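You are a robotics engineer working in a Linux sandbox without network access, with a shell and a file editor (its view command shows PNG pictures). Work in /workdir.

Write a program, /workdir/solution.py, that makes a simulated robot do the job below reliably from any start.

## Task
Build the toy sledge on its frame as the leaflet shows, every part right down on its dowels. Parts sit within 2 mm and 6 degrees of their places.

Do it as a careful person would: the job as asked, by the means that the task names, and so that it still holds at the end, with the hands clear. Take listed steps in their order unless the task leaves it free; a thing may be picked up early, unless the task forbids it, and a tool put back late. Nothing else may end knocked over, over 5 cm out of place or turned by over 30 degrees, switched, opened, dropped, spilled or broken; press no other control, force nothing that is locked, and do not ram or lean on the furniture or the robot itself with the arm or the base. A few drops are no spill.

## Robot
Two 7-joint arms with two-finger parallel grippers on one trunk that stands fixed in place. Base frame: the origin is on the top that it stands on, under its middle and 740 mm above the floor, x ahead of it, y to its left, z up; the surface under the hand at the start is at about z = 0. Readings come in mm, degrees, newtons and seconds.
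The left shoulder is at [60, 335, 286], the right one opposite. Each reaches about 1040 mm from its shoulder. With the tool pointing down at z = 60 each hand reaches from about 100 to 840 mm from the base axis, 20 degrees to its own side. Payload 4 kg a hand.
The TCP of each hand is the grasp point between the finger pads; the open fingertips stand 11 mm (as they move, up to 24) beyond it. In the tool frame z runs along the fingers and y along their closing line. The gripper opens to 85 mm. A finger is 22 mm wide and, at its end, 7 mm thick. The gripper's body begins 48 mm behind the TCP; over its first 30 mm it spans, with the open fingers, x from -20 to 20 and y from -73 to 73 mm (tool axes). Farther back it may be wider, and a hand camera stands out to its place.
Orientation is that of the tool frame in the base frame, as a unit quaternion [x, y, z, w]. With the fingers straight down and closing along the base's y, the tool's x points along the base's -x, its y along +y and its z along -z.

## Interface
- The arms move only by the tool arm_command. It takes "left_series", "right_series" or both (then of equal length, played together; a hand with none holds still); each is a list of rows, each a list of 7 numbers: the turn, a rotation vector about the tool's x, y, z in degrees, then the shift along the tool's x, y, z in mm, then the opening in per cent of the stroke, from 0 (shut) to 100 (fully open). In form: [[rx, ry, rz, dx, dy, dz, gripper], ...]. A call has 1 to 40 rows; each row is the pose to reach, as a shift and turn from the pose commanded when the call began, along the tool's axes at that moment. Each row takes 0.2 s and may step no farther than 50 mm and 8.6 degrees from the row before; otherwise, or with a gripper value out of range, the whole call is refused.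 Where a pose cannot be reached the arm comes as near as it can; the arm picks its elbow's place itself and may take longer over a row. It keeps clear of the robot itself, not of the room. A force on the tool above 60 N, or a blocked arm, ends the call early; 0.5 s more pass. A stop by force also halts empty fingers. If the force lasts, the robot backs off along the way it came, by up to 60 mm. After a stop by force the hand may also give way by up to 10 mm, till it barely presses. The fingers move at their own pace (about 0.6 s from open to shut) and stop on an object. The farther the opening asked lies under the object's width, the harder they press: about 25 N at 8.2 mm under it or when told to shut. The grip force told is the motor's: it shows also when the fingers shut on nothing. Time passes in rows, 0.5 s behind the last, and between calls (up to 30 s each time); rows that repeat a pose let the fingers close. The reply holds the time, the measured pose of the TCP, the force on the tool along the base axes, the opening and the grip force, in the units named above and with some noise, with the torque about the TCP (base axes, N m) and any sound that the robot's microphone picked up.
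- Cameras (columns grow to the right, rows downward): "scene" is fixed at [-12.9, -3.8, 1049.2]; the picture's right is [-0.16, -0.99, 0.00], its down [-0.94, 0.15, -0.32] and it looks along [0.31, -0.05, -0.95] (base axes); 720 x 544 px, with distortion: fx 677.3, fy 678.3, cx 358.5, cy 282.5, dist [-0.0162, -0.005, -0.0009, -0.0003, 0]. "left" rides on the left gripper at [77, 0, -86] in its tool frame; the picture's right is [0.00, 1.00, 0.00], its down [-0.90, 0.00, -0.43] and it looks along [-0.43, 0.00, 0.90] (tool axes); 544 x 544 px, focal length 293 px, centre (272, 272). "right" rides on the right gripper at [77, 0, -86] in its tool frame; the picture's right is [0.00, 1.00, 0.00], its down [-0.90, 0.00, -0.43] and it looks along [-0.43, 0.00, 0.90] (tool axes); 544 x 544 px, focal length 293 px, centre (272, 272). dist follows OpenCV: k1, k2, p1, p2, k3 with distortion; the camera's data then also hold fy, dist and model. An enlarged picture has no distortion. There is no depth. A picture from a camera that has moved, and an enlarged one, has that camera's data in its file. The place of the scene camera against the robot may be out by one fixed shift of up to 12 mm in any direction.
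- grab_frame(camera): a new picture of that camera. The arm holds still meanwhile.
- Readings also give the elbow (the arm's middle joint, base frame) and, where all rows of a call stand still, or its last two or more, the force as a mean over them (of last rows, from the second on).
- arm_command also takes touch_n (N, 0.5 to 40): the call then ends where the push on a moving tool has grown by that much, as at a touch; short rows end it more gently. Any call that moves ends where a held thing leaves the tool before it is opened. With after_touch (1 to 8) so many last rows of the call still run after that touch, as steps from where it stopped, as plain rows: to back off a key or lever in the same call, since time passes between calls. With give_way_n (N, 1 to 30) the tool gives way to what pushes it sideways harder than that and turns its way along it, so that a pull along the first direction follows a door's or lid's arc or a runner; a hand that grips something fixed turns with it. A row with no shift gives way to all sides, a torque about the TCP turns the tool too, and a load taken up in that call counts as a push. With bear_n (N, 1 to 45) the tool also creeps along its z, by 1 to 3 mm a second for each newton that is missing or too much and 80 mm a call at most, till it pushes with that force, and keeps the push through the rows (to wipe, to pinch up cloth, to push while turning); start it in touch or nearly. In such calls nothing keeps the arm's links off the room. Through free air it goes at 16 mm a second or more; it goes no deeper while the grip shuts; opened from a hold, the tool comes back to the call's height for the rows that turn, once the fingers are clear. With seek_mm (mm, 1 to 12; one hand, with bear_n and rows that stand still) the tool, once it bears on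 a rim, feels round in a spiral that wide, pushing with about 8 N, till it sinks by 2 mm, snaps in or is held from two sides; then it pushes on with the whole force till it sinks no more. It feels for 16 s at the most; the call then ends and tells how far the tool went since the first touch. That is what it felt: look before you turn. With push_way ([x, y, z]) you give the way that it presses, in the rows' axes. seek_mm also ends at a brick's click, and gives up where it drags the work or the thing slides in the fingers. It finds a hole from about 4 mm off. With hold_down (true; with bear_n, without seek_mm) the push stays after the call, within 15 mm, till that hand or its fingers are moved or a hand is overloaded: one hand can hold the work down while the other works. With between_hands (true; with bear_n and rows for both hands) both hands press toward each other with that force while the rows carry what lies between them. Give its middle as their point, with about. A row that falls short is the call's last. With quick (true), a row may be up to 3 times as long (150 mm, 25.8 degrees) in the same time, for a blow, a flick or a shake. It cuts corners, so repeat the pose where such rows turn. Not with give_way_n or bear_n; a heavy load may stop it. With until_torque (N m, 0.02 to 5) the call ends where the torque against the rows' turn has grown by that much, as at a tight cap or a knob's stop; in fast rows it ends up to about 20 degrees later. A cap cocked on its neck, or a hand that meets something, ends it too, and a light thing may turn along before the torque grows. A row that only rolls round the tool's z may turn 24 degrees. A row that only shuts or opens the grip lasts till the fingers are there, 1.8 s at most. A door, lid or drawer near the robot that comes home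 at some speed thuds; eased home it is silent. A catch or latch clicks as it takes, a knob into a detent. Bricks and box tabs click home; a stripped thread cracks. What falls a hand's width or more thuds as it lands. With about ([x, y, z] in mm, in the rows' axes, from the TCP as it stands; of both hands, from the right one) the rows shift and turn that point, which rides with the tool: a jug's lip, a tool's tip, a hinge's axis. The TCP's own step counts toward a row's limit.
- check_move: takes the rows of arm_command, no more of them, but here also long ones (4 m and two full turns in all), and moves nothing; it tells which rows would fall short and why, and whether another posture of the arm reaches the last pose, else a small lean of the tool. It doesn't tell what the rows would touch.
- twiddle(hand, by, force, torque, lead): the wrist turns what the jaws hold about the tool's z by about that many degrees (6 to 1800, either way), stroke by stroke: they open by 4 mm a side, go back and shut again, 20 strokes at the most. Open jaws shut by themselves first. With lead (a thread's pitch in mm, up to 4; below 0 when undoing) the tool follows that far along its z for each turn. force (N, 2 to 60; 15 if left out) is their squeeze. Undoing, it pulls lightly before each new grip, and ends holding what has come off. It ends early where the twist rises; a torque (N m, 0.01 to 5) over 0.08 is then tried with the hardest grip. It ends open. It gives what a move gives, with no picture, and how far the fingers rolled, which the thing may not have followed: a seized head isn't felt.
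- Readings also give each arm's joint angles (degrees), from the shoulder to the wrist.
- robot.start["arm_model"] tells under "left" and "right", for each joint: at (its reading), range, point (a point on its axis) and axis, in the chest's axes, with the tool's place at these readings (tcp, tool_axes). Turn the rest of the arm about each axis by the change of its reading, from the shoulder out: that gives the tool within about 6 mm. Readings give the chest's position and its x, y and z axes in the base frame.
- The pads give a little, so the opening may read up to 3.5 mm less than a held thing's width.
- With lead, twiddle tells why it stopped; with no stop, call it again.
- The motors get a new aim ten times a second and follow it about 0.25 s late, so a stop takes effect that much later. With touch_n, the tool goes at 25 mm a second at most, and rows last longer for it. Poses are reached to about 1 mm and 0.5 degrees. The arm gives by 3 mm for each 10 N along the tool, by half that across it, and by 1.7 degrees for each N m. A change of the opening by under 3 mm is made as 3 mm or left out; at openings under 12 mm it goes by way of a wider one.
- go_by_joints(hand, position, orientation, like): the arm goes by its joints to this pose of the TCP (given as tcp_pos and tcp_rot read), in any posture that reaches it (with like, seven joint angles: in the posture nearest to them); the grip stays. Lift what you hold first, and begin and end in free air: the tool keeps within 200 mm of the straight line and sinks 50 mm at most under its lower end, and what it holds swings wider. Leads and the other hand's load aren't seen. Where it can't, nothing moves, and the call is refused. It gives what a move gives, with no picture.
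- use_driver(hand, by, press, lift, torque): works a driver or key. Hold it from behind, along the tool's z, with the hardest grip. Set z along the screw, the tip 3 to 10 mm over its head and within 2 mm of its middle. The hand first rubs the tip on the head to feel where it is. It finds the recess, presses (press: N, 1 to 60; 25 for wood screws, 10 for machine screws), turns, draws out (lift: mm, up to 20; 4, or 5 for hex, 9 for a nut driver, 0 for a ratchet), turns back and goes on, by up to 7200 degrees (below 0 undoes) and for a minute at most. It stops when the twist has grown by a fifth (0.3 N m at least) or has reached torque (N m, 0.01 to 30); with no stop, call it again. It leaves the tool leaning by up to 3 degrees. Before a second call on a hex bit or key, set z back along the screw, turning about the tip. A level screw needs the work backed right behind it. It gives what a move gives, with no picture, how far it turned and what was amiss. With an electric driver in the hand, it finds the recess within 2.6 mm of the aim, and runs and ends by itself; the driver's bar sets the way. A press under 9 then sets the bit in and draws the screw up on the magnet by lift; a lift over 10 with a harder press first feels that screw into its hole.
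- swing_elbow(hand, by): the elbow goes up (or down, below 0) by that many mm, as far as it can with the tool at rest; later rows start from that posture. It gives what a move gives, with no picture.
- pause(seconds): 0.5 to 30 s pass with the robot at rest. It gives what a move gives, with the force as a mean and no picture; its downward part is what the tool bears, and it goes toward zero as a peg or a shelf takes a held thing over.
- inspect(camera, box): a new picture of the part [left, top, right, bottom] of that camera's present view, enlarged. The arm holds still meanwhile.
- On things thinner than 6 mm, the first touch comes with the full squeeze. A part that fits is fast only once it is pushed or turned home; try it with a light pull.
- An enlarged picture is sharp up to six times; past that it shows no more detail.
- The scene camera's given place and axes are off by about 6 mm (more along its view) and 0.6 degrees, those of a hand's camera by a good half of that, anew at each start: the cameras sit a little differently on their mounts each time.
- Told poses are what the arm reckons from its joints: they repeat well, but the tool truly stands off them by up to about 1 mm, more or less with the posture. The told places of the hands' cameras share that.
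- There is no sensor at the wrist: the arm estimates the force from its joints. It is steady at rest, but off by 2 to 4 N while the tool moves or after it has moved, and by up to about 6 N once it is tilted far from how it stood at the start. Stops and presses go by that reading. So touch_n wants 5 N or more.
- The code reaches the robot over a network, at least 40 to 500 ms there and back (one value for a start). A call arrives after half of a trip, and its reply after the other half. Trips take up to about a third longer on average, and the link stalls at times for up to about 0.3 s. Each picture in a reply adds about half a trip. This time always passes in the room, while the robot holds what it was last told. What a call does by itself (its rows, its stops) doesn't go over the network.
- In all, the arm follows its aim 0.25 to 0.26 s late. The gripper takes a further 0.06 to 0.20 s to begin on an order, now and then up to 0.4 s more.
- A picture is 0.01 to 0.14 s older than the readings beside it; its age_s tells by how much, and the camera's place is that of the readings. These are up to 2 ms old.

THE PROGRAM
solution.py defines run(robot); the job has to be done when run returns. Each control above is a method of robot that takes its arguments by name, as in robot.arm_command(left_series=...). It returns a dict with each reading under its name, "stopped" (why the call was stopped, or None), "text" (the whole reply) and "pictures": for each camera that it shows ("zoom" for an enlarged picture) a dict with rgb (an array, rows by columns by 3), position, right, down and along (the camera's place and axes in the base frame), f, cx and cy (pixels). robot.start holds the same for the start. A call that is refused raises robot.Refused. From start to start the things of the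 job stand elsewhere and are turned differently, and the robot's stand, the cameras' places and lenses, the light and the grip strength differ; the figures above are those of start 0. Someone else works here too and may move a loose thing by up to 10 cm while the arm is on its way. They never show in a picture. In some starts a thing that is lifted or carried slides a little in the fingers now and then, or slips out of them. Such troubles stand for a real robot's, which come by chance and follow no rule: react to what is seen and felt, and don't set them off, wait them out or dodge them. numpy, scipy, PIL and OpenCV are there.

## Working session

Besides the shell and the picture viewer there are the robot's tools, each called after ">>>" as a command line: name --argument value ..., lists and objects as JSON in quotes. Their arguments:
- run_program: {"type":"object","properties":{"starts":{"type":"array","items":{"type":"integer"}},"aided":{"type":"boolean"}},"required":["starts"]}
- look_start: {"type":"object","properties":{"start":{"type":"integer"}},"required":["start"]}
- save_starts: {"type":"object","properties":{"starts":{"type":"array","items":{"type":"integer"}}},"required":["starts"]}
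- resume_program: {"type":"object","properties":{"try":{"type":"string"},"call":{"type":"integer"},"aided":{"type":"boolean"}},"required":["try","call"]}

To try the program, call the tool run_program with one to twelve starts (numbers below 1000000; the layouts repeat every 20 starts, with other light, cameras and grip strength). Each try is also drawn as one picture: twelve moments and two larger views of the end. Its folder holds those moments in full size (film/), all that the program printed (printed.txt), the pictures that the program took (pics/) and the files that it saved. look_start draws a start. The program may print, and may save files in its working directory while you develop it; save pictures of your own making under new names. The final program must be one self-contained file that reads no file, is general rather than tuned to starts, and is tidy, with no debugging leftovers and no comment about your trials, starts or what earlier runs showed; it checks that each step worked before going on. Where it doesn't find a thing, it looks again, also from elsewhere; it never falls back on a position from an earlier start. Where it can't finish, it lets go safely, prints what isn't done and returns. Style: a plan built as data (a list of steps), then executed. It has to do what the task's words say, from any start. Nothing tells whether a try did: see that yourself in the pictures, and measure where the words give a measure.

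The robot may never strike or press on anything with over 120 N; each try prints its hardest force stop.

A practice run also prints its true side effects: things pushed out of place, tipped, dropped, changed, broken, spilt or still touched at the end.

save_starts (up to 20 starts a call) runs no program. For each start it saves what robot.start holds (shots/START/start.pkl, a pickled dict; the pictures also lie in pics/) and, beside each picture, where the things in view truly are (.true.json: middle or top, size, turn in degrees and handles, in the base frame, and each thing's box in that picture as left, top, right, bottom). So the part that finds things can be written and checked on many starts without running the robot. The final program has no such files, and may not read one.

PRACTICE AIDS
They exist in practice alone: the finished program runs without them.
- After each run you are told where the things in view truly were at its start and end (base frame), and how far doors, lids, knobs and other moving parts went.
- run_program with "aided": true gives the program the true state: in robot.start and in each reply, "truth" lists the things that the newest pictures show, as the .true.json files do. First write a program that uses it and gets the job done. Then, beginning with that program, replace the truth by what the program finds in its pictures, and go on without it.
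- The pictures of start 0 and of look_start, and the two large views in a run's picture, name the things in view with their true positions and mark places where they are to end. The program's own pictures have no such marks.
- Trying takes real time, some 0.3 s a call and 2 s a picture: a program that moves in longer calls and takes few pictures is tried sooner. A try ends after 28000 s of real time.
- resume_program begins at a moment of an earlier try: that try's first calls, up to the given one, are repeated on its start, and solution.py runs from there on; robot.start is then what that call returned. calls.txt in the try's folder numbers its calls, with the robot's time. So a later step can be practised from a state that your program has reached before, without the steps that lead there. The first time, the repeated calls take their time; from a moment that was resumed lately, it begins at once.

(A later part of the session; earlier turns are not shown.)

```bash
cd /workdir; for s in 31 32 38; do echo == $s; grep -E "PRINT|  way |pinpoint|SETBACK" runs/016_start$s/dev.txt | cut -c1-175 | awk '/DROP|left the tool/{f=1} f' | head -60; done
```

```text
== 31
 379.3 c124 PRINT fit the rear left post: DROP post d=0
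 389.3 c129  pinpoint False post [402.   81.1  96. ] tilt 0
 421.8 c138  pinpoint True post [379.8 130.8  24.1] tilt 92
 421.8 c138  way post [379.8 130.8  24.1] left relay cost 32.4 22/14 > 82/14 open 33 27 grip [ 0.59 -0.   18.38]
 461.1 c143  pinpoint True post [379.1 131.1  23.5] tilt 92
 461.1 c143  way post [379.1 131.1  23.5] left relay cost 33.1 22/14 > 82/14 open 33 27 grip [ 0.58 -0.   20.38]
 509.1 c153  way post [ 188. -218.   39.] right final cost 6.5 -135/-29 > 149/-29 open 32.4 26.4 grip [13.5   0.   38.85]
 536.8 c158  pinpoint True post [ 187.6 -216.9   39. ] tilt 0
 536.8 c158  way post [ 187.6 -216.9   39. ] right final cost 6.3 -135/-29 > 149/-29 open 32.4 26.4 grip [13.5  -0.   38.85]
 552.5 c163 PRINT fit the rear left post: the right arm did not get where it was sent (stopped in row 9 (right hand): the held thing left the tool; the commanded pose is now t
 573.6 c172  pinpoint True post [307.6 -65.6  20.1] tilt 84
 573.6 c172  way post [307.6 -65.6  20.1] right relay cost 32.9 -138/0 > -168/0 open 33 27 grip [ 2.51  0.   19.17]
 607.6 c176  pinpoint True post [307.3 -66.3  20. ] tilt 84
 607.6 c176  way post [307.3 -66.3  20. ] right relay cost 32.3 -138/0 > -168/0 open 33 27 grip [ 2.51  0.   19.18]
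 659.6 c187  way post [ 395.3 -204.5   19.5] right final cost 6.8 -168/-29 > -59/53 open 32.4 26.4 grip [-15.23   0.    31.49]
 692.9 c191  pinpoint True post [ 395.8 -200.9   16.3] tilt 91
 692.9 c191  way post [ 395.8 -200.9   16.3] right final cost 9.4 -169/-29 > -59/60 open 32.4 26.4 grip [-17.05   0.    32.18]
 745.5 c209  way post [ 126. -240.   30.] right final cost 7.7 -120/-29 > 149/-29 open 32.4 26.4 grip [13.5   0.   38.85]
 781.1 c213  pinpoint True post [ 128.5 -239.2   30. ] tilt 0
 781.1 c213  way post [ 128.5 -239.2   30. ] right final cost 7.3 -120/-29 > 150/-29 open 32.4 26.4 grip [13.5  -0.   38.85]
 813.4 c231  way post [ 171.6 -392.8   30. ] right final cost 7.4 165/-29 > 134/-30 open 32.4 26.4 grip [13.5   0.   38.85]
 849.3 c235  pinpoint True post [ 172.3 -393.    30. ] tilt 0
 849.3 c235  way post [ 172.3 -393.    30. ] right final cost 7.1 165/-29 > 134/-30 open 32.4 26.4 grip [13.5  -0.   38.85]
 882.1 c253  way post [376.1 235.5  16. ] left final cost 13.2 -97/14 > 17/-76 open 32.4 26.4 grip [19.75  0.   25.29]
 924.6 c259  pinpoint True post [370.2 235.9  16.3] tilt 91
 924.6 c259  way post [370.2 235.9  16.3] left final cost 11.4 -97/14 > 17/-75 open 32.4 26.4 grip [19.66  0.   25.64]
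 980.0 c271 PRINT real time cap
 980.0 c271 PRINT sim 980 s, real 2502 s, 77 pictures
== 32
 140.7 c49  PRINT fit the middle slat: DROP white slat d=32
 172.1 c58   pinpoint True white slat [401.2   7.8  66.9] tilt 151
 172.1 c58   way white slat [401.2   7.8  66.9] left final cost 2.9 87/0 > 90/0 open 38 32 grip [ 0.    0.   21.81]
 185.7 c62   pinpoint True white slat [401.4   8.2  66.7] tilt 149
 185.7 c62   way white slat [401.4   8.2  66.7] left final cost 2.5 87/-30 > 90/0 open 38 32 grip [ 0.    0.   21.81]
 217.8 c81   way red slat [394.  238.   13.5] left final cost 4.1 88/0 > 90/0 open 38 32 grip [ 0.    0.   24.31]
 234.2 c85   pinpoint True red slat [393.9 237.7  13.5] tilt 0
 234.2 c85   way red slat [393.9 237.7  13.5] left final cost 3.6 90/0 > 90/0 open 38 32 grip [ 0.    0.   24.31]
 263.8 c103  way red slat [272.  258.   13.5] left final cost 10.8 81/-14 > 90/-14 open 38 32 grip [-13.52   0.    27.93]
 276.4 c107  pinpoint True red slat [271.8 257.5  13.5] tilt 0
 276.4 c107  way red slat [271.8 257.5  13.5] left final cost 10.3 83/-14 > 90/-14 open 38 32 grip [-13.52   0.    27.93]
 292.9 c112 PRINT fit the right slat: the left arm did not get where it was sent (stopped in row 10 (left hand): the held thing left the tool; the commanded pose is now the me
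 312.8 c121  pinpoint True red slat [353.6  68.3  19. ] tilt 90
 312.8 c121  way red slat [353.6  68.3  19. ] left relay cost 20.9 78/0 > 108/-40 open 16.0 16.0 grip [ 0.   -0.   24.49]
 330.0 c125  pinpoint True red slat [354.5  68.5  19. ] tilt 90
 330.0 c125  way red slat [354.5  68.5  19. ] left relay cost 21.7 78/0 > 168/-40 open 16.0 16.0 grip [ 0.    0.   24.49]
 355.0 c130 set_down SETBACK the left arm did not get where it was sent (stopped in row 10 (left hand): the held thing left the tool; the commanded pose is now the measured on
 355.0 c130 PRINT fit the right slat: the left arm did not get where it was sent (stopped in row 10 (left hand): the held thing left the tool; the commanded pose is now the me
 373.4 c138  pinpoint True red slat [324.7 118.1  19. ] tilt 90
 373.4 c138  way red slat [324.7 118.1  19. ] left relay cost 19.2 107/0 > 167/40 open 27.0 16.0 grip [ 0.   -0.   24.49]
 390.9 c142  pinpoint True red slat [324.8 118.3  19. ] tilt 90
 390.9 c142  way red slat [324.8 118.3  19. ] left relay cost 18.3 107/0 > 107/40 open 27.0 16.0 grip [-0.    0.   24.49]
 410.7 c147 set_down SETBACK the left arm did not get where it was sent (stopped in row 4 (left hand): the held thing left the tool; the commanded pose is now the measured one
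 410.7 c147 PRINT fit the right slat: the left arm did not get where it was sent (stopped in row 4 (left hand): the held thing left the tool; the commanded pose is now the mea
 430.6 c155  pinpoint True red slat [307.8 111.9  13.5] tilt 0
 430.6 c155  way red slat [307.8 111.9  13.5] left final cost 4.2 107/0 > 90/0 open 38 32 grip [ 0.    0.   24.31]
 440.3 c159  pinpoint True red slat [307.5 112.   13.5] tilt 0
 440.3 c159  way red slat [307.5 112.   13.5] left final cost 3.9 107/0 > 90/0 open 38 32 grip [ 0.    0.   24.31]
 469.4 c177  way post [ 293.6 -367.6   39. ] right final cost 2.9 -45/14 > -59/14 open 32.4 26.4 grip [-6.99  0.   41.55]
 493.5 c182  pinpoint True post [ 293.7 -367.5   39. ] tilt 0
 493.5 c182  way post [ 293.7 -367.5   39. ] right final cost 2.5 -45/14 > -60/14 open 32.4 26.4 grip [-6.99 -0.   41.55]
 524.4 c200  way post [ 208. -192.   39.] right final cost 3.4 14/14 > -44/15 open 32.4 26.4 grip [-6.99  0.   41.55]
 542.0 c204  pinpoint True post [ 207.5 -190.8   39. ] tilt 0
 542.0 c204  way post [ 207.5 -190.8   39. ] right final cost 2.8 14/14 > -44/15 open 32.4 26.4 grip [-6.99 -0.   41.55]
 571.5 c222  way post [ 242. -308.   39.] right final cost 4.0 -30/14 > -74/14 open 32.4 26.4 grip [-6.99 -0.   41.55]
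 584.2 c226  pinpoint True post [ 240.8 -308.7   39. ] tilt 0
 584.2 c226  way post [ 240.8 -308.7   39. ] right final cost 3.4 -30/14 > -74/14 open 32.4 26.4 grip [-6.99 -0.   41.55]
 600.8 c234 PRINT fit the front left post: DROP post d=30
 619.1 c242  pinpoint True post [530.  -83.3  16. ] tilt 73
 619.1 c242  way post [ 202. -244.   39.] right final cost 6.6 -149/-29 > 135/-30 open 32.4 26.4 grip [13.5   0.   38.85]
 644.2 c246  pinpoint True post [ 201.8 -243.6   39. ] tilt 0
 644.2 c246  way post [ 201.8 -243.6   39. ] right final cost 6.3 -149/-29 > 135/-30 open 32.4 26.4 grip [13.5  -0.   38.85]
 659.1 c251 PRINT fit the front left post: the right arm did not get where it was sent (stopped in row 10 (right hand): the held thing left the tool; the commanded pose is now
 671.5 c258  pinpoint True post [ 382.1 -161.9   16.3] tilt 91
 671.5 c258  way post [ 382.1 -161.9   16.3] right relay cost 26.1 77/0 > 107/0 open 78.0 72.0 grip [ 0.   30.   13.37]
 704.2 c262  pinpoint True post [ 381.8 -162.5   16.3] tilt 91
 704.2 c262  way post [ 381.8 -162.5   16.3] right relay cost 25.8 78/0 > 108/0 open 78.0 72.0 grip [-0.   30.   13.37]
 748.0 c272  way post [530.  -83.3  16. ] right final cost 8.7 178/14 > 122/-57 open 32.4 26.4 grip [16.33 -0.   33.38]
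 768.3 c276  pinpoint True post [530.4 -83.4  16. ] tilt 72
 768.3 c276  way post [530.4 -83.4  16. ] right final cost 8.5 178/14 > 122/-57 open 32.4 26.4 grip [16.27 -0.   33.48]
 801.6 c294  way post [ 423.4 -212.1   16.3] right final cost 11.6 -161/-14 > -64/75 open 32.4 26.4 grip [-26.16   0.    27.66]
 836.0 c298  pinpoint True post [ 423.1 -209.2   16.3] tilt 91
 836.0 c298  way post [ 423.1 -209.2   16.3] right final cost 11.3 -161/-14 > -64/75 open 32.4 26.4 grip [-26.16   0.    27.64]
 882.0 c306 PRINT fit the front right post: DROP post d=12
 950.1 c322  pinpoint True post [378.7 -93.1  95.2] tilt 0
 950.1 c322  way post [378.7 -93.1  95.2] right final cost 0.8 -90/14 > -90/15 open 32.4 26.4 grip [-6.99  0.01 41.55]
 959.5 c326  pinpoint True post [378.8 -92.9  95.6] tilt 0
 959.5 c326  way post [378.8 -92.9  95.6] right final cost 0.2 -90/14 > -90/15 open 32.4 26.4 grip [-6.97  0.   41.55]
 986.1 c344  way side rail [ 344.  -254.    13.5] right final cost 2.7 151/0 > 90/0 open 33 27 grip [ 0.    0.   21.96]
 998.9 c348  pinpoint True side rail [ 343.4 -254.    13.5] tilt 0
== 38
 417.2 c167 PRINT fit the front left post: DROP post d=0
 431.2 c173  pinpoint True post [430.2 -56.1  73.5] tilt 90
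 431.2 c173  way post [430.2 -56.1  73.5] right final cost 12.6 132/29 > 112/-60 open 32.4 26.4 grip [18.93 -0.   34.39]
 466.1 c177  pinpoint True post [430.  -55.4  72.9] tilt 91
 466.1 c177  way post [430.  -55.4  72.9] right final cost 12.3 132/29 > 112/-60 open 32.4 26.4 grip [17.02 -0.   34.23]
 525.6 c195  way post [ 157.4 -260.3   30. ] right final cost 7.4 -149/-29 > 150/-29 open 32.4 26.4 grip [13.5  -0.   38.85]
 537.2 c199  pinpoint True post [ 157.  -260.4   30. ] tilt 0
 537.2 c199  way post [ 157.  -260.4   30. ] right final cost 7.1 -149/-29 > 149/-29 open 32.4 26.4 grip [13.5   0.   38.85]
 568.2 c217  way side rail [ 506.  -378.    13.5] right final cost 0.8 -172/0 > -90/0 open 33 27 grip [ 0.    0.   21.96]
 577.2 c221  pinpoint True side rail [ 506.4 -377.6   13.5] tilt 0
 577.2 c221  way side rail [ 506.4 -377.6   13.5] right final cost 0.5 -170/0 > -90/0 open 33 27 grip [ 0.    0.   21.96]
 607.0 c239  way side rail [ 356.  -360.    13.5] right final cost 2.5 -64/0 > -90/0 open 33 27 grip [ 0.    0.   21.96]
 615.8 c243  pinpoint True side rail [ 355.7 -360.3   13.5] tilt 0
 615.8 c243  way side rail [ 355.7 -360.3   13.5] right final cost 2.0 -63/0 > -90/0 open 33 27 grip [-0.    0.   21.96]
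 631.3 c251 PRINT fit the right rail: DROP side rail d=89
 642.9 c257  pinpoint True side rail [349.3 -83.6  15.7] tilt 27
 683.9 c262  pinpoint True side rail [347.6 -83.9  17.2] tilt 90
 683.9 c262 approach SETBACK no hand can take it as it lies
 683.9 c262 PRINT fit the right rail: no hand can take it as it lies
 776.0 c278  pinpoint True side rail [348.2 -85.4  17.9] tilt 90
 776.0 c278  way side rail [348.2 -85.4  17.9] right relay cost 42.5 95/-40 > 95/-40 open 13.5 21.0 grip [-40.66   0.    65.97]
 816.1 c283  pinpoint True side rail [347.  -81.4  16.5] tilt 90
 816.1 c283  way side rail [347.  -81.4  16.5] right relay cost 46.2 94/-40 > 124/-39 open 13.5 21.0 grip [-44.09   0.    71.2 ]
 860.5 c293  way side rail [ 407.9 -276.2   16.2] right relay cost 24.1 125/0 > -144/-40 open 27.0 16.0 grip [ 0.   -0.   27.49]
 884.1 c297  pinpoint True side rail [ 409.1 -277.5   16.5] tilt 90
 884.1 c297  way side rail [ 409.1 -277.5   16.5] right relay cost 23.0 125/0 > -174/40 open 27.0 16.0 grip [-0.    0.   27.49]
 911.1 c301 PRINT real time cap
 911.1 c301 PRINT sim 911 s, real 2501 s, 86 pictures
```

```bash
cd /workdir; cat src/a_base.py src/b_shapes.py src/c_kit.py
```

```text
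"""Builds the toy sledge on its frame, part by part, in the order of the leaflet.

Every part is found in the hand cameras' pictures, measured by fitting its known shape to the
edges seen, taken, measured again in the fingers, set on its dowels, pressed home and checked.
Lengths are in mm and angles in degrees; a pose is a 4 x 4 matrix in the base frame.
"""
import contextlib
import functools
import itertools
from collections import Counter, namedtuple
from dataclasses import dataclass, field, replace

import cv2
import numpy as np
from scipy import ndimage
from scipy.linalg import block_diag
from scipy.optimize import least_squares
from scipy.spatial import ConvexHull, cKDTree
from scipy.spatial.transform import Rotation

# ----------------------------------------------------------------------------------------------
# Poses
# ----------------------------------------------------------------------------------------------

X, Y, Z = np.eye(3)


def unit(v):
    v = np.asarray(v, float)
    return v / np.maximum(np.linalg.norm(v, axis=-1, keepdims=True), 1e-12)


def turn(axis, degrees):
    """The rotation matrix for so many degrees about an axis."""
    return Rotation.from_rotvec(unit(axis) * np.radians(degrees)).as_matrix()


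def pose_of(position=(0, 0, 0), rotation=np.eye(3)):
    pose = np.eye(4)
    pose[:3, :3] = rotation
    pose[:3, 3] = position
    return pose


def inverse(pose):
    return pose_of(-pose[:3, :3].T @ pose[:3, 3], pose[:3, :3].T)


def carry(pose, points):
    """The points, given in a pose's own axes, in the axes that the pose is given in."""
    return np.asarray(points, float) @ pose[:3, :3].T + pose[:3, 3]


def turn_about(point, rotation):
    """The pose that turns things about a point."""
    return pose_of(point - rotation @ point, rotation)


def shifted(pose, shift):
    return pose_of(pose[:3, 3] + shift, pose[:3, :3])


def nudged(pose, step):
    """The pose turned about its origin by step[:3] (radians) and shifted by step[3:]."""
    return pose_of(pose[:3, 3] + step[3:], Rotation.from_rotvec(step[:3]).as_matrix() @ pose[:3, :3])


def step_between(start, end):
    """The step that nudges start to end."""
    spin = Rotation.from_matrix(end[:3, :3] @ start[:3, :3].T).as_rotvec()
    return np.r_[spin, end[:3, 3] - start[:3, 3]]


def gap_between(start, end):
    """How far two poses are apart: (mm, degrees)."""
    step = step_between(start, end)
    return np.linalg.norm(step[3:]), np.degrees(np.linalg.norm(step[:3]))


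def angle_between(a, b):
    return np.degrees(np.arccos(np.clip(unit(a) @ unit(b), -1, 1)))


def swing(a, b):
    """The smallest rotation that takes direction a to direction b."""
    axis = np.cross(a, b)
    if np.linalg.norm(axis) < 1e-9:
        axis = np.cross(a, X if abs(unit(a)[0]) < 0.9 else Y)
    return turn(axis, angle_between(a, b))


def heading(direction):
    return np.degrees(np.arctan2(direction[1], direction[0]))


def pointing_down(yaw, pitch=0.0):
    """Tool axes with the fingers down. At yaw 0 the camera is on the robot's side; a positive
    pitch brings the camera on top, so that at 25 degrees it looks straight down."""
    return turn(Z, yaw) @ np.diag([-1.0, 1.0, -1.0]) @ turn(Y, pitch)


# ----------------------------------------------------------------------------------------------
# Shapes: unions of convex solids, with the edges that a camera can see of them
# ----------------------------------------------------------------------------------------------

class Solid:
    """The convex hull of some points."""

    def __init__(self, points):
        self.points = np.asarray(points, float)
        hull = ConvexHull(self.points)
        self.planes = np.unique(np.round(hull.equations, 6), axis=0)
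        normals = hull.equations[:, :3]
        face, corner = np.nonzero((hull.neighbors > np.arange(len(normals))[:, None])
                                  & ((normals[:, None] * normals[hull.neighbors]).sum(axis=2) < 0.99999))
        ends = [self.points[hull.simplices[face, (corner + k) % 3]] for k in (1, 2)]
        self.edges = np.stack(ends + [normals[face], normals[hull.neighbors[face, corner]]], axis=1)  # ends and faces' normals
        self.centre = (self.points.min(0) + self.points.max(0)) / 2
        self.radius = np.linalg.norm(self.points - self.centre, axis=1).max()

    def distance(self, points):
        """A lower bound of the points' distances from the solid; below zero inside it."""
        return (points @ self.planes[:, :3].T + self.planes[:, 3]).max(axis=1)

    def hides(self, eye, points):
        """Which of the points the solid hides from the eye."""
        rays, toward = points - eye, self.centre - eye
        lengths = np.sqrt(np.einsum("nk,nk->n", rays, rays))
        hidden = np.zeros(len(points), bool)
        near = toward @ toward - (rays @ toward / lengths) ** 2 < self.radius ** 2
        if near.any():
            outside = self.planes[:, :3] @ eye + self.planes[:, 3] + 0.06
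            rates = rays[near] / lengths[near, None] @ self.planes[:, :3].T
            rates[np.abs(rates) < 1e-9] = 1e-9
            crossing = -outside / rates
            enters = np.where(rates < 0, crossing, 0).max(axis=1)
            leaves = np.where(rates > 0, crossing, np.inf).min(axis=1)
            hidden[near] = enters < np.minimum(leaves, lengths[near] - 0.2)
        return hidden


def box(xs, ys, zs):
    return Solid(list(itertools.product(xs, ys, zs)))


def ring(radius, z, centre=(0, 0), sides=32):
    angles = np.arange(sides) * 2 * np.pi / sides
    return np.c_[centre[0] + radius * np.cos(angles), centre[1] + radius * np.sin(angles), np.full(sides, z)]


def turned(profile, centre=(0, 0), sides=32):
    """A solid of revolution about z from its (radius, height) profile."""
    return Solid(np.vstack([ring(radius, z, centre, sides) for radius, z in profile]))


class Shape:
    """A rigid thing: its solids, and its holes as (centre, outward normal along z, radius)."""

    def __init__(self, solids, holes=(), spacing=2.0):
        self.solids, self.hole_centres = solids, [centre for centre, _, _ in holes]
        rims = [(ring(radius, centre[2], centre, 24), np.tile(normal, (24, 1))) for centre, normal, radius in holes]
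        edges = np.vstack([solid.edges for solid in solids]
                          + [np.stack([rim, np.roll(rim, 1, axis=0), normal, normal], axis=1) for rim, normal in rims])
        spans = edges[:, 1] - edges[:, 0]
        lengths = np.linalg.norm(spans, axis=1)
        counts = np.ceil(lengths / spacing).astype(int)
        which = np.repeat(np.arange(len(edges)), counts)
        shares = (np.arange(len(which)) - (np.cumsum(counts) - counts)[which] + 0.5) / counts[which]
        self.points, self.tangents = edges[which, 0] + shares[:, None] * spans[which], unit(spans[which])
        self.normals, self.other_normals = edges[which, 2], edges[which, 3]
        self.lengths, self.on_hole = lengths[which] / counts[which], which >= len(edges) - 24 * len(holes)
        self.sharp = (self.normals * self.other_normals).sum(axis=1) < 0.8
        self.corners = np.vstack([solid.points for solid in solids])
        self.centre = (self.corners.min(0) + self.corners.max(0)) / 2
        self.radius = np.linalg.norm(self.corners - self.centre, axis=1).max()
        self.cloud = self.points[np.unique(np.round(self.points / 4), axis=0, return_index=True)[1]]

    def samples(self, count):
        """So many points spread over the shape."""
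        return self.cloud[np.linspace(0, len(self.cloud) - 1, count).astype(int)]

    def depth(self, points):
        """How deep the points are inside the shape; below zero outside it."""
        return -np.min([solid.distance(points) for solid in self.solids], axis=0)

    def filling(self):
        """Points inside the shape, from its middle. Half of them are near its surface, so that they cover any silhouette evenly."""
        points = np.random.default_rng(0).uniform(self.corners.min(0), self.corners.max(0), (3000, 3))
        depths = self.depth(points)
        return np.vstack([points[depths > 0.7][:32], points[(depths > 0) & (depths < 0.7)][:32]]) - self.centre

    def at(self, pose):
        """The solids, as blockers of a view."""
        return [(solid, pose) for solid in self.solids]

    def seen_from(self, eye):
        """Indices of the edge points seen from the eye, and whether each is on an outline."""
        rays = eye - self.points
        front = (rays * self.normals).sum(axis=1) > 0
        other_front = (rays * self.other_normals).sum(axis=1) > 0
        outline = (front != other_front) | (self.on_hole & front)
        index = np.flatnonzero(outline | (self.sharp & front & other_front))
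        for solid in self.solids:
            index = index[~solid.hides(eye, self.points[index])]
        return index, outline[index]


def is_hidden(point, eye, blockers):
    return any(solid.hides(carry(inverse(pose), eye), carry(inverse(pose), [point]))[0] for solid, pose in blockers)


def joined(pairs):
    """One shape out of (shape, pose) pairs."""
    return Shape([Solid(carry(pose, solid.points)) for shape, pose in pairs for solid in shape.solids])

# ----------------------------------------------------------------------------------------------
# The kit
# ----------------------------------------------------------------------------------------------
# The frame's origin lies midway between its dowels, level with the tops of its two beams, and
# its x points to the curled front.

DOWEL_X, DOWEL_Y = 56.0, 36.0
BAR = 9.0  # thickness of the slats, the rails and the back rest's foot
POST_BODY, POST_LENGTH = 42.0, 60.0
KNOB_RADIUS, KNOB_FLAT = 11.0, 8.5
HOLE_RADIUS = 3.25
BOARD_TOP, BEAM_TOP = 9.0, 57.0


def dowel(foot, top, centre=(0, 0)):
    return turned([(3, foot), (3, top - 1.8), (1.8, top)], centre, 24)


def bar(length, width, hole_x, extra=()):
    """A flat bar with cut corners and two holes, about its middle."""
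    outline = [(length / 2, width / 2 - 3), (length / 2 - 3, width / 2)]
    signs = list(itertools.product((-1, 1), repeat=3))
    body = Solid([np.array([x, y, BAR / 2]) * sign for x, y in outline for sign in signs])
    holes = [((x, 0, side * BAR / 2), side * Z, HOLE_RADIUS) for x in (-hole_x, hole_x) for side in (-1, 1)]
    return Shape([body, *extra], holes)


def back_rest():
    arch = [(26 * np.cos(angle), 18.4 + 18 * np.sin(angle)) for angle in np.linspace(0, np.pi, 13)]
    plate = Solid([(x, y, z) for x, z in arch + [(26, BAR / 2), (-26, BAR / 2)] for y in (-3, 3)])
    return bar(92, 15, DOWEL_Y, [plate])


def post():
    profile = [(7.5, 0), (7.5, 13), (5.1, 16), (7.2, 22), (7.2, 31), (5.2, 36), (7, 38), (7, POST_BODY)]
    solids = [turned(profile[0:3]), turned(profile[2:6]), turned(profile[5:]), dowel(POST_BODY, POST_LENGTH)]
    return Shape(solids, [((0, 0, 0), -Z, HOLE_RADIUS)])


def knob():
    latitudes = np.linspace(-np.arcsin(KNOB_FLAT / KNOB_RADIUS), 1.5, 13)
    profile = [(KNOB_RADIUS * np.cos(angle), KNOB_RADIUS * np.sin(angle)) for angle in latitudes]
    return Shape([turned(profile)], [((0, 0, -KNOB_FLAT), -Z, HOLE_RADIUS)])


def runners():
    """The two runners with their legs and curls, as flat pieces."""
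    outer = [(80, -48), (102, -42), (120, -28), (129, -8), (126, 10), (114, 21), (95, 21)]
    inner = [(79, -39), (98, -34), (113, -22), (120, -7), (118, 6), (110, 12), (95, 12)]
    pieces = [outer[i:i + 2] + inner[i:i + 2] for i in range(len(outer) - 1)]
    pieces += [[(-104, -48), (80, -48), (79, -39), (-104, -39)],
               [(-72, -39), (-42, -39), (-48, -12), (-66, -12)], [(41, -39), (70, -39), (66, -12), (46, -12)]]
    return Shape([Solid([(x, side * y, z) for x, z in piece for y in (33, 39)]) for piece in pieces for side in (-1, 1)])


FRAME = Shape([box((x - 9.9, x + 9.9), (-47.9, 47.9), (-11.6, 0)) for x in (-DOWEL_X, DOWEL_X)]
              + [dowel(0, top, (x, y)) for x in (-DOWEL_X, DOWEL_X) for y, top in ((-DOWEL_Y, 20), (0, 9), (DOWEL_Y, 20))])
RUNNERS = runners()
BEAM = Shape([box((-9.9, 9.9), (-47.9, 47.9), (-11.6, 0))])

# The board's origin is the middle of its top, and its axes are those of the frame in its jig.
FRAME_ON_BOARD = pose_of((-11, 50, BEAM_TOP - BOARD_TOP))
BOARD = Shape([box((-400, 400), (-165, 165), (-BOARD_TOP, 0))], spacing=6)
JIG = Shape([box(xs, (50 - y, 50 + y), (0, 13)) for xs, y in (((-126, -116), 46), ((-82, -52), 33), ((20, 50), 33), ((92, 106), 46))]
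            + [dowel(0, 8, (x, -90)) for x in (190, 240, 290, 340)])

# The leaflet's origin is the middle of its lower edge, and it leans back along its x.
LEAFLET = Shape([Solid([(x, y, z) for x, z in ((0, 0), (140, 265), (193, 0)) for y in (-210, 210)])], spacing=6)


@dataclass(eq=False)
class Hold:
    """A way for the fingers to hold a part, in the part's axes."""
    width: float
    depths: tuple  # how far the fingertips may reach past the point held, the best first
    axis: np.ndarray = None  # the closing line; if None, any line square to the part's z
    points: tuple = ((0, 0, 0),)
    fits: bool = False  # whether the part can be built in by it, not only turned and set down
    cost: float = 0.0
    pitch: float = 0.0  # of the hand, at best
    rolls: bool = False  # whether the part readily turns into line with the pads when it lies
    anyhow: bool = False  # whether any level closing line will do


@dataclass(eq=False)
class Kind:
    """A kind of part. As built, its z points up and its holes open downward."""
    name: str
    shape: Shape
    colour: str
    holds: list  # the best first
    likenesses: list  # the turns that leave it the same; none for a round part
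    other_lies: list = field(default_factory=list)  # the turns from upright in which it can also lie
    rightings: tuple = (1, 0.45)  # the shares of the way to upright at which it may be set down
    least: float = 0.22  # the score from which a find is worth a closer look
    sure: float = 0.38  # the score from which it needs none
    leans: tuple = (9, 4, 2.5)  # by how much it may be turned about its own axes from the lie found
    twists: tuple = (np.eye(4),)  # the moves that hardly change its coarse look
    ball: bool = False  # whether its outline hardly tells how it is turned

    @property
    def round(self):
        return not self.likenesses

    def doubt(self, degrees, mm, axes, pivot=(0, 0, 0)):
        """A pose's covariance for a fit to the part's edges, which leaves a ball turned as it is."""
        return doubt(0.1 if self.ball else degrees, mm, axes, pivot)

    def nearest_likeness(self, pose, other):
        """The pose that leaves the part looking the same and is turned most like the other."""
        if self.round:
            return pose_of(pose[:3, 3], swing(other[:3, 2], pose[:3, 2]) @ other[:3, :3])
        return min((pose @ pose_of(rotation=likeness) for likeness in self.likenesses), key=lambda same: gap_between(same, other)[1])


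def bar_holds(length, width):
    middle = [(x, 0, 0) for x in (0, 14, -14, 28, -28)]
    ends = [(side * x, 0, 0) for x in np.linspace(42, length / 2 - 2, 4) for side in (-1, 1)]
    return [Hold(width, (2.5, 0, -1.2), Y, middle, fits=True), Hold(width, (2.5, 0, -1.2), Y, ends), Hold(BAR, (0, -3), Z, middle + ends)]


def rolls_about(point):
    return tuple(turn_about(np.array(point), turn(X, roll)) for roll in (0, 45, 90, 135))


HALF_TURNS = [np.eye(3), turn(Z, 180), turn(X, 180), turn(Y, 180)]
WHITE_SLAT = Kind("white slat", bar(170, 20, DOWEL_X), "white", bar_holds(170, 20), HALF_TURNS, [turn(X, 90)], twists=rolls_about((0, 0, 0)))
RED_SLAT = replace(WHITE_SLAT, name="red slat", colour="red")
RAIL = replace(WHITE_SLAT, name="side rail", shape=bar(140, 15, DOWEL_X), colour="green", holds=bar_holds(140, 15), least=0.2, sure=0.35)
BACK_REST = Kind("back rest", back_rest(), "red",
                 [Hold(15, (2.5, 0, -1.2), Y, [(x, 0, 0) for x in (0, 12, -12)], fits=True),
                  Hold(15, (2.5, 0, -1.2), Y, [(x, 0, 0) for x in (28, -28, 42, -42)]),
                  Hold(52, (5, 3.5, 2.5), X, [(0, 0, 14)], fits=True, cost=3), Hold(6, (6, 2), Y, [(0, 0, 26)]),
                  Hold(BAR, (3, 0), Z, [(x, 0, 0) for x in (40, -40)])],
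                 HALF_TURNS[:2], [turn(X, 98)], rightings=(1, 0.8, 0), twists=rolls_about((0, 0, 16)))
POST = Kind("post", post(), "turned wood",
            [Hold(14.4, (9, 5.5, 3.5), None, [(0, 0, 27)], fits=True, pitch=15, rolls=True),
             Hold(15, (9, 5.5, 3.5, 2), None, [(0, 0, z) for z in (40, 12, 2)], pitch=15, rolls=True),
             Hold(POST_LENGTH, (5.5, 3.5), Z, [(0, 0, 30)])],
            [], [turn(Y, 90.7)], rightings=(1, 0), least=0.1, sure=0.24, leans=(4, 4, 0.1),
            twists=(np.eye(4), *(turn_about(z * Z, turn(X, 180)) for z in (22, 26.5))))
KNOB = Kind("knob", knob(), "gold",
            [Hold(2 * KNOB_RADIUS, (5.5, 3.5, 2), fits=True, pitch=15), Hold(2 * KNOB_RADIUS, (5.5, 3.5, 2), cost=5, pitch=15, anyhow=True)],
            [], rightings=(1, 0.85, 0.7, 0.55, 0.4), leans=(0.1, 0.1, 0.1), ball=True)
```

```bash
cd /workdir; cat src/d_fit.py
```

```text
# ----------------------------------------------------------------------------------------------
# Pictures, and fitting a shape to the edges in them
# ----------------------------------------------------------------------------------------------

class View:
    """A picture, its camera's pose, and the (solid, pose) pairs of the hand in front of it."""

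    def __init__(self, picture, camera, hand=()):
        self.rgb = np.asarray(picture["rgb"])
        self.focal, self.middle = picture["f"], np.array([picture["cx"], picture["cy"]]) - 0.5
        self.camera, self.hand = camera, list(hand)
        self.size = np.array(self.rgb.shape[1::-1])
        self._gradients = {}

    @property
    def eye(self):
        return self.camera[:3, 3]

    def project(self, points):
        """Pixels and depths of the points."""
        local = (points - self.eye) @ self.camera[:3, :3]
        depth = np.maximum(local[..., 2], 1e-3)
        return local[..., :2] / depth[..., None] * self.focal + self.middle, depth

    def inside(self, pixels, margin=3):
        return ((pixels >= margin) & (pixels <= self.size - 1 - margin)).all(axis=-1)

    def on_level(self, pixels, height):
        """Where the pixels' rays meet a level plane."""
        pixels = np.asarray(pixels, float)
        rays = np.concatenate([(pixels - self.middle) / self.focal, np.ones_like(pixels[..., :1])], axis=-1)
        rays = rays @ self.camera[:3, :3].T
        return self.eye + rays * (height - self.eye[2]) / np.minimum(rays[..., 2:], -1e-3)

    def shows(self, points, blockers=()):
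        """Which points are in the picture and hidden by neither the hand nor the blockers."""
        seen = self.inside(self.project(points)[0])
        if seen.any():
            blockers = self.hand + list(blockers)
            rays = unit(points[seen] - self.eye)
            middle = unit(rays.mean(axis=0))
            centres = np.array([pose[:3, :3] @ solid.centre + pose[:3, 3] for solid, pose in blockers]).reshape(-1, 3) - self.eye
            sizes = np.arcsin(np.minimum(1, [solid.radius for solid, _ in blockers] / np.linalg.norm(centres, axis=1)))
            apart, spread = (np.arccos(np.minimum(1, directions @ middle)) for directions in (unit(centres), rays))
            for solid, pose in itertools.compress(blockers, apart < sizes + spread.max()):
                back = inverse(pose)
                seen[seen] = ~solid.hides(carry(back, self.eye), carry(back, points[seen]))
        return seen

    def edges_of(self, shape, pose, blockers):
        """Indices of the shape's edge points that the view shows, and whether each is on an outline."""
        index, outline = shape.seen_from(carry(inverse(pose), self.eye))
        seen = self.shows(carry(pose, shape.points[index]), blockers)
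        return index[seen], outline[seen]

    def painted(self, layers):
        """A mask of the pixels that show none of the marked ones among the (solid, pose, mark), each
        of which covers those before it."""
        mask = np.ones(self.rgb.shape[:2], np.float32)
        for solid, pose, mark in layers:
            pixels, depth = self.project(carry(pose, solid.points))
            if depth.max() > 20:
                cv2.fillConvexPoly(mask, cv2.convexHull(np.int32(pixels.clip(-2e4, 2e4).round())), float(not mark))
        return cv2.erode(mask, np.ones((3, 3)))

    def free_of(self, blockers):
        """A mask of the pixels that show neither the hand nor the blockers."""
        return self.painted((solid, pose, True) for solid, pose in self.hand + list(blockers))

    def values(self, image, points):
        """The image's values where it shows the points, and zero for those outside it."""
        pixels = self.project(points)[0]
        columns, rows = np.clip(pixels.round(), 0, self.size - 1).astype(int).T
        return image[rows, columns] * self.inside(pixels, 8)

    def gradients(self, blur):
        """Per colour, the brightness gradients along columns and rows, and their noise level."""
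        if blur not in self._gradients:
            smooth = cv2.GaussianBlur(self.rgb.astype(np.float32), (0, 0), blur)
            pair = [cv2.Scharr(smooth, cv2.CV_32F, *order) / 32 for order in ((1, 0), (0, 1))]
            noise = np.percentile(np.linalg.norm(pair[0][::3, ::3], axis=2), 45)
            self._gradients[blur] = pair[0], pair[1], max(float(noise), 0.15)
        return self._gradients[blur]

    def blurred(self, image, mm):
        return cv2.GaussianBlur(image, (0, 0), max(0.7, mm * self.ground_scale))

    def ground_scale(self):
        """Pixels a mm on the table in the middle of the picture."""
        return self.focal / np.clip(self.project(self.on_level(self.size / 2, 0))[1], 100, 600)

    def shades(self):
        return np.log(self.blurred(self.rgb.astype(np.float32), 0.7) + 6)

    def structure(self):
        """Each pixel's squared gradient, and that times the cosine and sine of twice its direction."""
        gx, gy = (cv2.Scharr(self.shades, cv2.CV_32F, *order, scale=self.ground_scale / 32) for order in ((1, 0), (0, 1)))
        return np.dstack([value.mean(axis=2) for value in (gx ** 2 + gy ** 2, gx ** 2 - gy ** 2, 2 * gx * gy)])

    def slants(self):
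        """The directions of the edges, faded where these are faint."""
        return self.blurred(self.structure[..., 1:] / (self.structure[..., :1] + FAINT ** 2), SLANT_BLUR)

    def colours(self):
        """How surely each pixel has each of the kit's colours. Turned wood differs from the
        table's by edges that run more than one way."""
        red, green, blue = cv2.split(self.shades)
        warm, yellow = red - green, green - blue
        pooled = self.blurred(self.structure, 4.0)
        crossing = np.sqrt(np.abs(pooled[..., 0] - np.linalg.norm(pooled[..., 1:], axis=2)) / 2)
        wood = ramp(warm, 0.0, 0.09) * ramp(yellow, 0.12, 0.2) * ramp(yellow, 0.85, 0.72)
        return {"red": ramp(warm - yellow, 0.15, 0.45), "green": ramp(np.minimum(yellow, 0.4) - 2 * warm, 0.35, 0.6),
                "white": ramp(blue - np.median(blue[:len(blue) // 2]), 0.2, 0.45), "gold": ramp(yellow, 0.55, 0.8),
                "pale wood": ramp(red - self.blurred(red, 20), 0.05, 0.2) * ramp(warm, -0.02, 0.03),
                "turned wood": wood * ramp(crossing, 0.011, 0.024)}


FAINT = 0.03
SLANT_BLUR = 1.0


def ramp(values, low, high):
    return np.clip((values - low) / (high - low), 0, 1).astype(np.float32)


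def sample(image, pixels):
    """The image's values at a two-dimensional array of pixels."""
    return cv2.remap(image, pixels.astype(np.float32), None, cv2.INTER_LINEAR, borderMode=cv2.BORDER_CONSTANT)


class EdgeMatches:
    """A shape's visible edge points in one view, each with the picture's edges across it."""

    def __init__(self, shape, pose, view, edges, reach):
        index, self.outline = edges
        self.view, self.local, self.count = view, shape.points[index], len(index)
        points = carry(pose, self.local)
        self.pixels, depth = view.project(points)
        self.scale = view.focal / np.median(depth)
        along = (view.project(points + 0.1 * shape.tangents[index] @ pose[:3, :3].T)[0] - self.pixels) / 0.1
        self.extent = np.linalg.norm(along, axis=1) / self.scale * shape.lengths[index]
        self.weights = self.extent * np.where(shape.on_hole[index], 2.0, 1.0)
        along = unit(along)
        self.across = np.c_[-along[:, 1], along[:, 0]]
        outside = view.project(points + 0.1 * (shape.normals + shape.other_normals)[index] @ pose[:3, :3].T)[0]
        self.outward = np.sign(((outside - self.pixels) * self.across).sum(axis=1)) * (self.outline & ~shape.on_hole[index])

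        span = int(np.ceil(reach * self.scale)) + 2
        steps = np.arange(-span, span + 1.0)
        by_column, by_row, noise = view.gradients(1.5 if self.scale > 6 else 1.0)
        line = self.pixels[:, None] + steps[:, None] * self.across[:, None]
        sides = [line + side * max(1.0, 0.3 * self.scale) * along[:, None] for side in (-1, 0, 1)]
        gx, gy = (sum(sample(image, side) for side in sides) / 3 for image in (by_column, by_row))
        strength = np.linalg.norm(gx * self.across[:, :1, None] + gy * self.across[:, 1:, None], axis=2)
        skew = np.linalg.norm(gx * along[:, :1, None] + gy * along[:, 1:, None], axis=2)
        before, here, after = strength[:, :-2], strength[:, 1:-1], strength[:, 2:]
        peak = (here >= before) & (here > after) & (here > 2.5 * noise) & (here > 1.4 * skew[:, 1:-1])
        self.offsets = steps[1:-1] + 0.5 * (before - after) / np.minimum(before - 2 * here + after, -1e-6) * peak
        self.merits = peak * here / (here + 10 * noise)

    def residuals(self, pose, spread):
        """For each point, the distance in mm to its likeliest edge, and a weight."""
        moved = ((self.view.project(carry(pose, self.local))[0] - self.pixels) * self.across).sum(axis=1)
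        misses = (self.offsets - moved[:, None]) / self.scale
        spread = max(spread, 0.6 / self.scale)
        likely = self.merits * np.exp(-0.5 * (misses / spread) ** 2)
        best = np.arange(self.count), likely.argmax(axis=1)
        return misses[best], likely[best] * self.weights

    def jacobian(self, pose, pivot):
        """How the points move across their edges, in mm, as the shape is nudged about a pivot."""
        points = carry(pose, self.local)
        axes = self.view.camera[:3, :3]
        local = (points - self.view.eye) @ axes
        slope = (self.across * local[:, :2]).sum(axis=1) / local[:, 2]
        by_shift = np.c_[self.across, -slope] * (self.view.focal / self.scale / local[:, 2:]) @ axes.T
        return np.c_[np.cross(points - pivot, by_shift), by_shift]

    def agreement(self, pose, steps, blur):
        """For each step that nudges the pose, how much of the edges would then lie on the picture's."""
        profile = ndimage.gaussian_filter1d(self.merits, max(0.7, blur * self.scale), axis=1, mode="constant")
        profile = np.minimum(1, profile * 2.5 * max(0.7, blur * self.scale))
        profile[:, [0, -1]] = 0
        rows = np.arange(0, self.count, 1 + self.count // 400)
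        moved = np.float32(steps) @ np.float32(self.jacobian(pose, pose[:3, 3])[rows].T * self.scale)
        columns = np.clip(moved + (profile.shape[1] // 2 + 0.5), 0, profile.shape[1] - 1).astype(int)
        return profile[rows, columns] @ self.weights[rows] * self.count / len(rows)

    def support(self, pose, tolerance):
        """The length of outline that an edge confirms, and the whole length in view."""
        misses, weights = self.residuals(pose, tolerance)
        good = (np.abs(misses) < max(tolerance, 1.0 / self.scale)) & (weights > 0)
        return self.extent[good & self.outline].sum(), self.extent[self.outline].sum()


@dataclass
class Fit:
    pose: np.ndarray
    quality: float = 0.0  # share of the visible outline that lies on edges
    seen: float = 0.0  # length of the visible outline
    merit: float = 0.0  # the evidence for the pose, less the cost of its distance from the guess

    @property
    def worth(self):
        return self.merit * self.quality


EDGE_SCATTER = 0.35  # mm, of the edge found along one mm of outline
SWELL = 0.15  # mm by which a whole outline may look wider or narrower than it is
TRIAL_STEPS = np.random.default_rng(0).normal(size=(4000, 6)).clip(-2.5, 2.5)


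def doubt(degrees, mm, axes=np.eye(3), pivot=(0, 0, 0)):
    """The covariance of a pose that may be off by so many degrees about the axes, turning about
    a pivot (given from the pose's origin), and by so many mm along them."""
    spread = np.zeros((6, 6))
    spread[:3, :3] = axes * np.radians(degrees)
    spread[3:, :3] = np.cross(pivot, spread[:3, :3].T).T
    spread[3:, 3:] = axes * mm
    return spread @ spread.T


def visible_edges(shape, pose, views, blockers):
    """(view, edges) for the views that show something of the shape."""
    pairs = [(view, view.edges_of(shape, pose, blockers)) for view in views]
    return [(view, edges) for view, edges in pairs if len(edges[0])]


def refine(shape, guess, visible, trust, pose, spreads):
    """Draws the pose onto the nearest edges, as far as the trust in the guess lets it."""
    if not visible:
        return Fit(pose)
    for spread in spreads:
        matches = [EdgeMatches(shape, pose, view, edges, 3 * spread) for view, edges in visible]
        for _ in range(4):
            normal, right = block_diag(trust, SWELL ** -2), np.r_[trust @ step_between(pose, guess), 0]
            for match in matches:
                misses, weights = match.residuals(pose, spread)
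                rows = np.c_[match.jacobian(pose, pose[:3, 3]), match.outward]
                weighted = rows.T * weights / max(EDGE_SCATTER, spread) ** 2
                normal += weighted @ rows
                right += weighted @ misses
            pose = nudged(pose, np.linalg.solve(normal, right)[:6])
    good, seen = np.sum([match.support(pose, 0.35) for match in matches], axis=0)
    off = step_between(guess, pose)
    evidence = sum(match.residuals(pose, 0.35)[1].sum() for match in matches)
    return Fit(pose, good / max(seen, 1e-6), seen, evidence - 0.5 * off @ trust @ off)


def measure(shape, guess, views, covariance, blockers=()):
    """Fits the shape's pose to the views, starting from the best of many poses round the guess."""
    steps = TRIAL_STEPS @ np.linalg.cholesky(covariance).T
    motions = np.cross(steps[:, None, :3], carry(guess, shape.samples(16)) - guess[:3, 3]) + steps[:, None, 3:]
    reach = np.percentile(np.linalg.norm(motions, axis=2), 97)
    visible = visible_edges(shape, guess, views, blockers)
    scores = np.zeros(len(steps))
    for view, edges in visible:
        scores += EdgeMatches(shape, guess, view, edges, reach + 1).agreement(guess, steps, 0.3 + reach / 25)
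    starts = [guess]
    for _ in range(4):
        best = scores.argmax()
        starts.append(nudged(guess, steps[best]))
        scores[np.linalg.norm(motions - motions[best], axis=2).mean(axis=1) < 0.8 + reach / 10] = -1
    trust = np.linalg.inv(covariance)
    best = max((refine(shape, guess, visible, trust, start, (1.0, 0.5)) for start in starts), key=lambda fit: fit.merit)
    return refine(shape, guess, visible_edges(shape, best.pose, views, blockers), trust, best.pose, (0.5, 0.25))


def calibration(cameras, sightings):
    """From the told poses of a hand's camera and the frame's poses as seen with them, the true
    camera in the told one's axes, the frame's pose, and the worst disagreement in mm."""
    def misses(unknowns):
        correction, frame = nudged(np.eye(4), unknowns[:6]), nudged(sightings[0], unknowns[6:])
        return np.array([step_between(frame, camera @ correction @ inverse(camera) @ seen)
                         for camera, seen in zip(cameras, sightings)]), correction, frame

    def weighted(unknowns):
        steps, _, frame = misses(unknowns)
        return np.r_[(steps / np.repeat([0.003, 0.3], 3)).ravel(), unknowns[:6] / np.repeat([0.01, 4], 3),
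                     frame[:2, 2] / 0.004, (frame[2, 3] - BEAM_TOP) / 0.8]

    steps, correction, frame = misses(least_squares(weighted, np.zeros(12), x_scale="jac", loss="soft_l1", f_scale=2).x)
    return correction, frame, np.linalg.norm(steps[:, 3:], axis=1).max()
```

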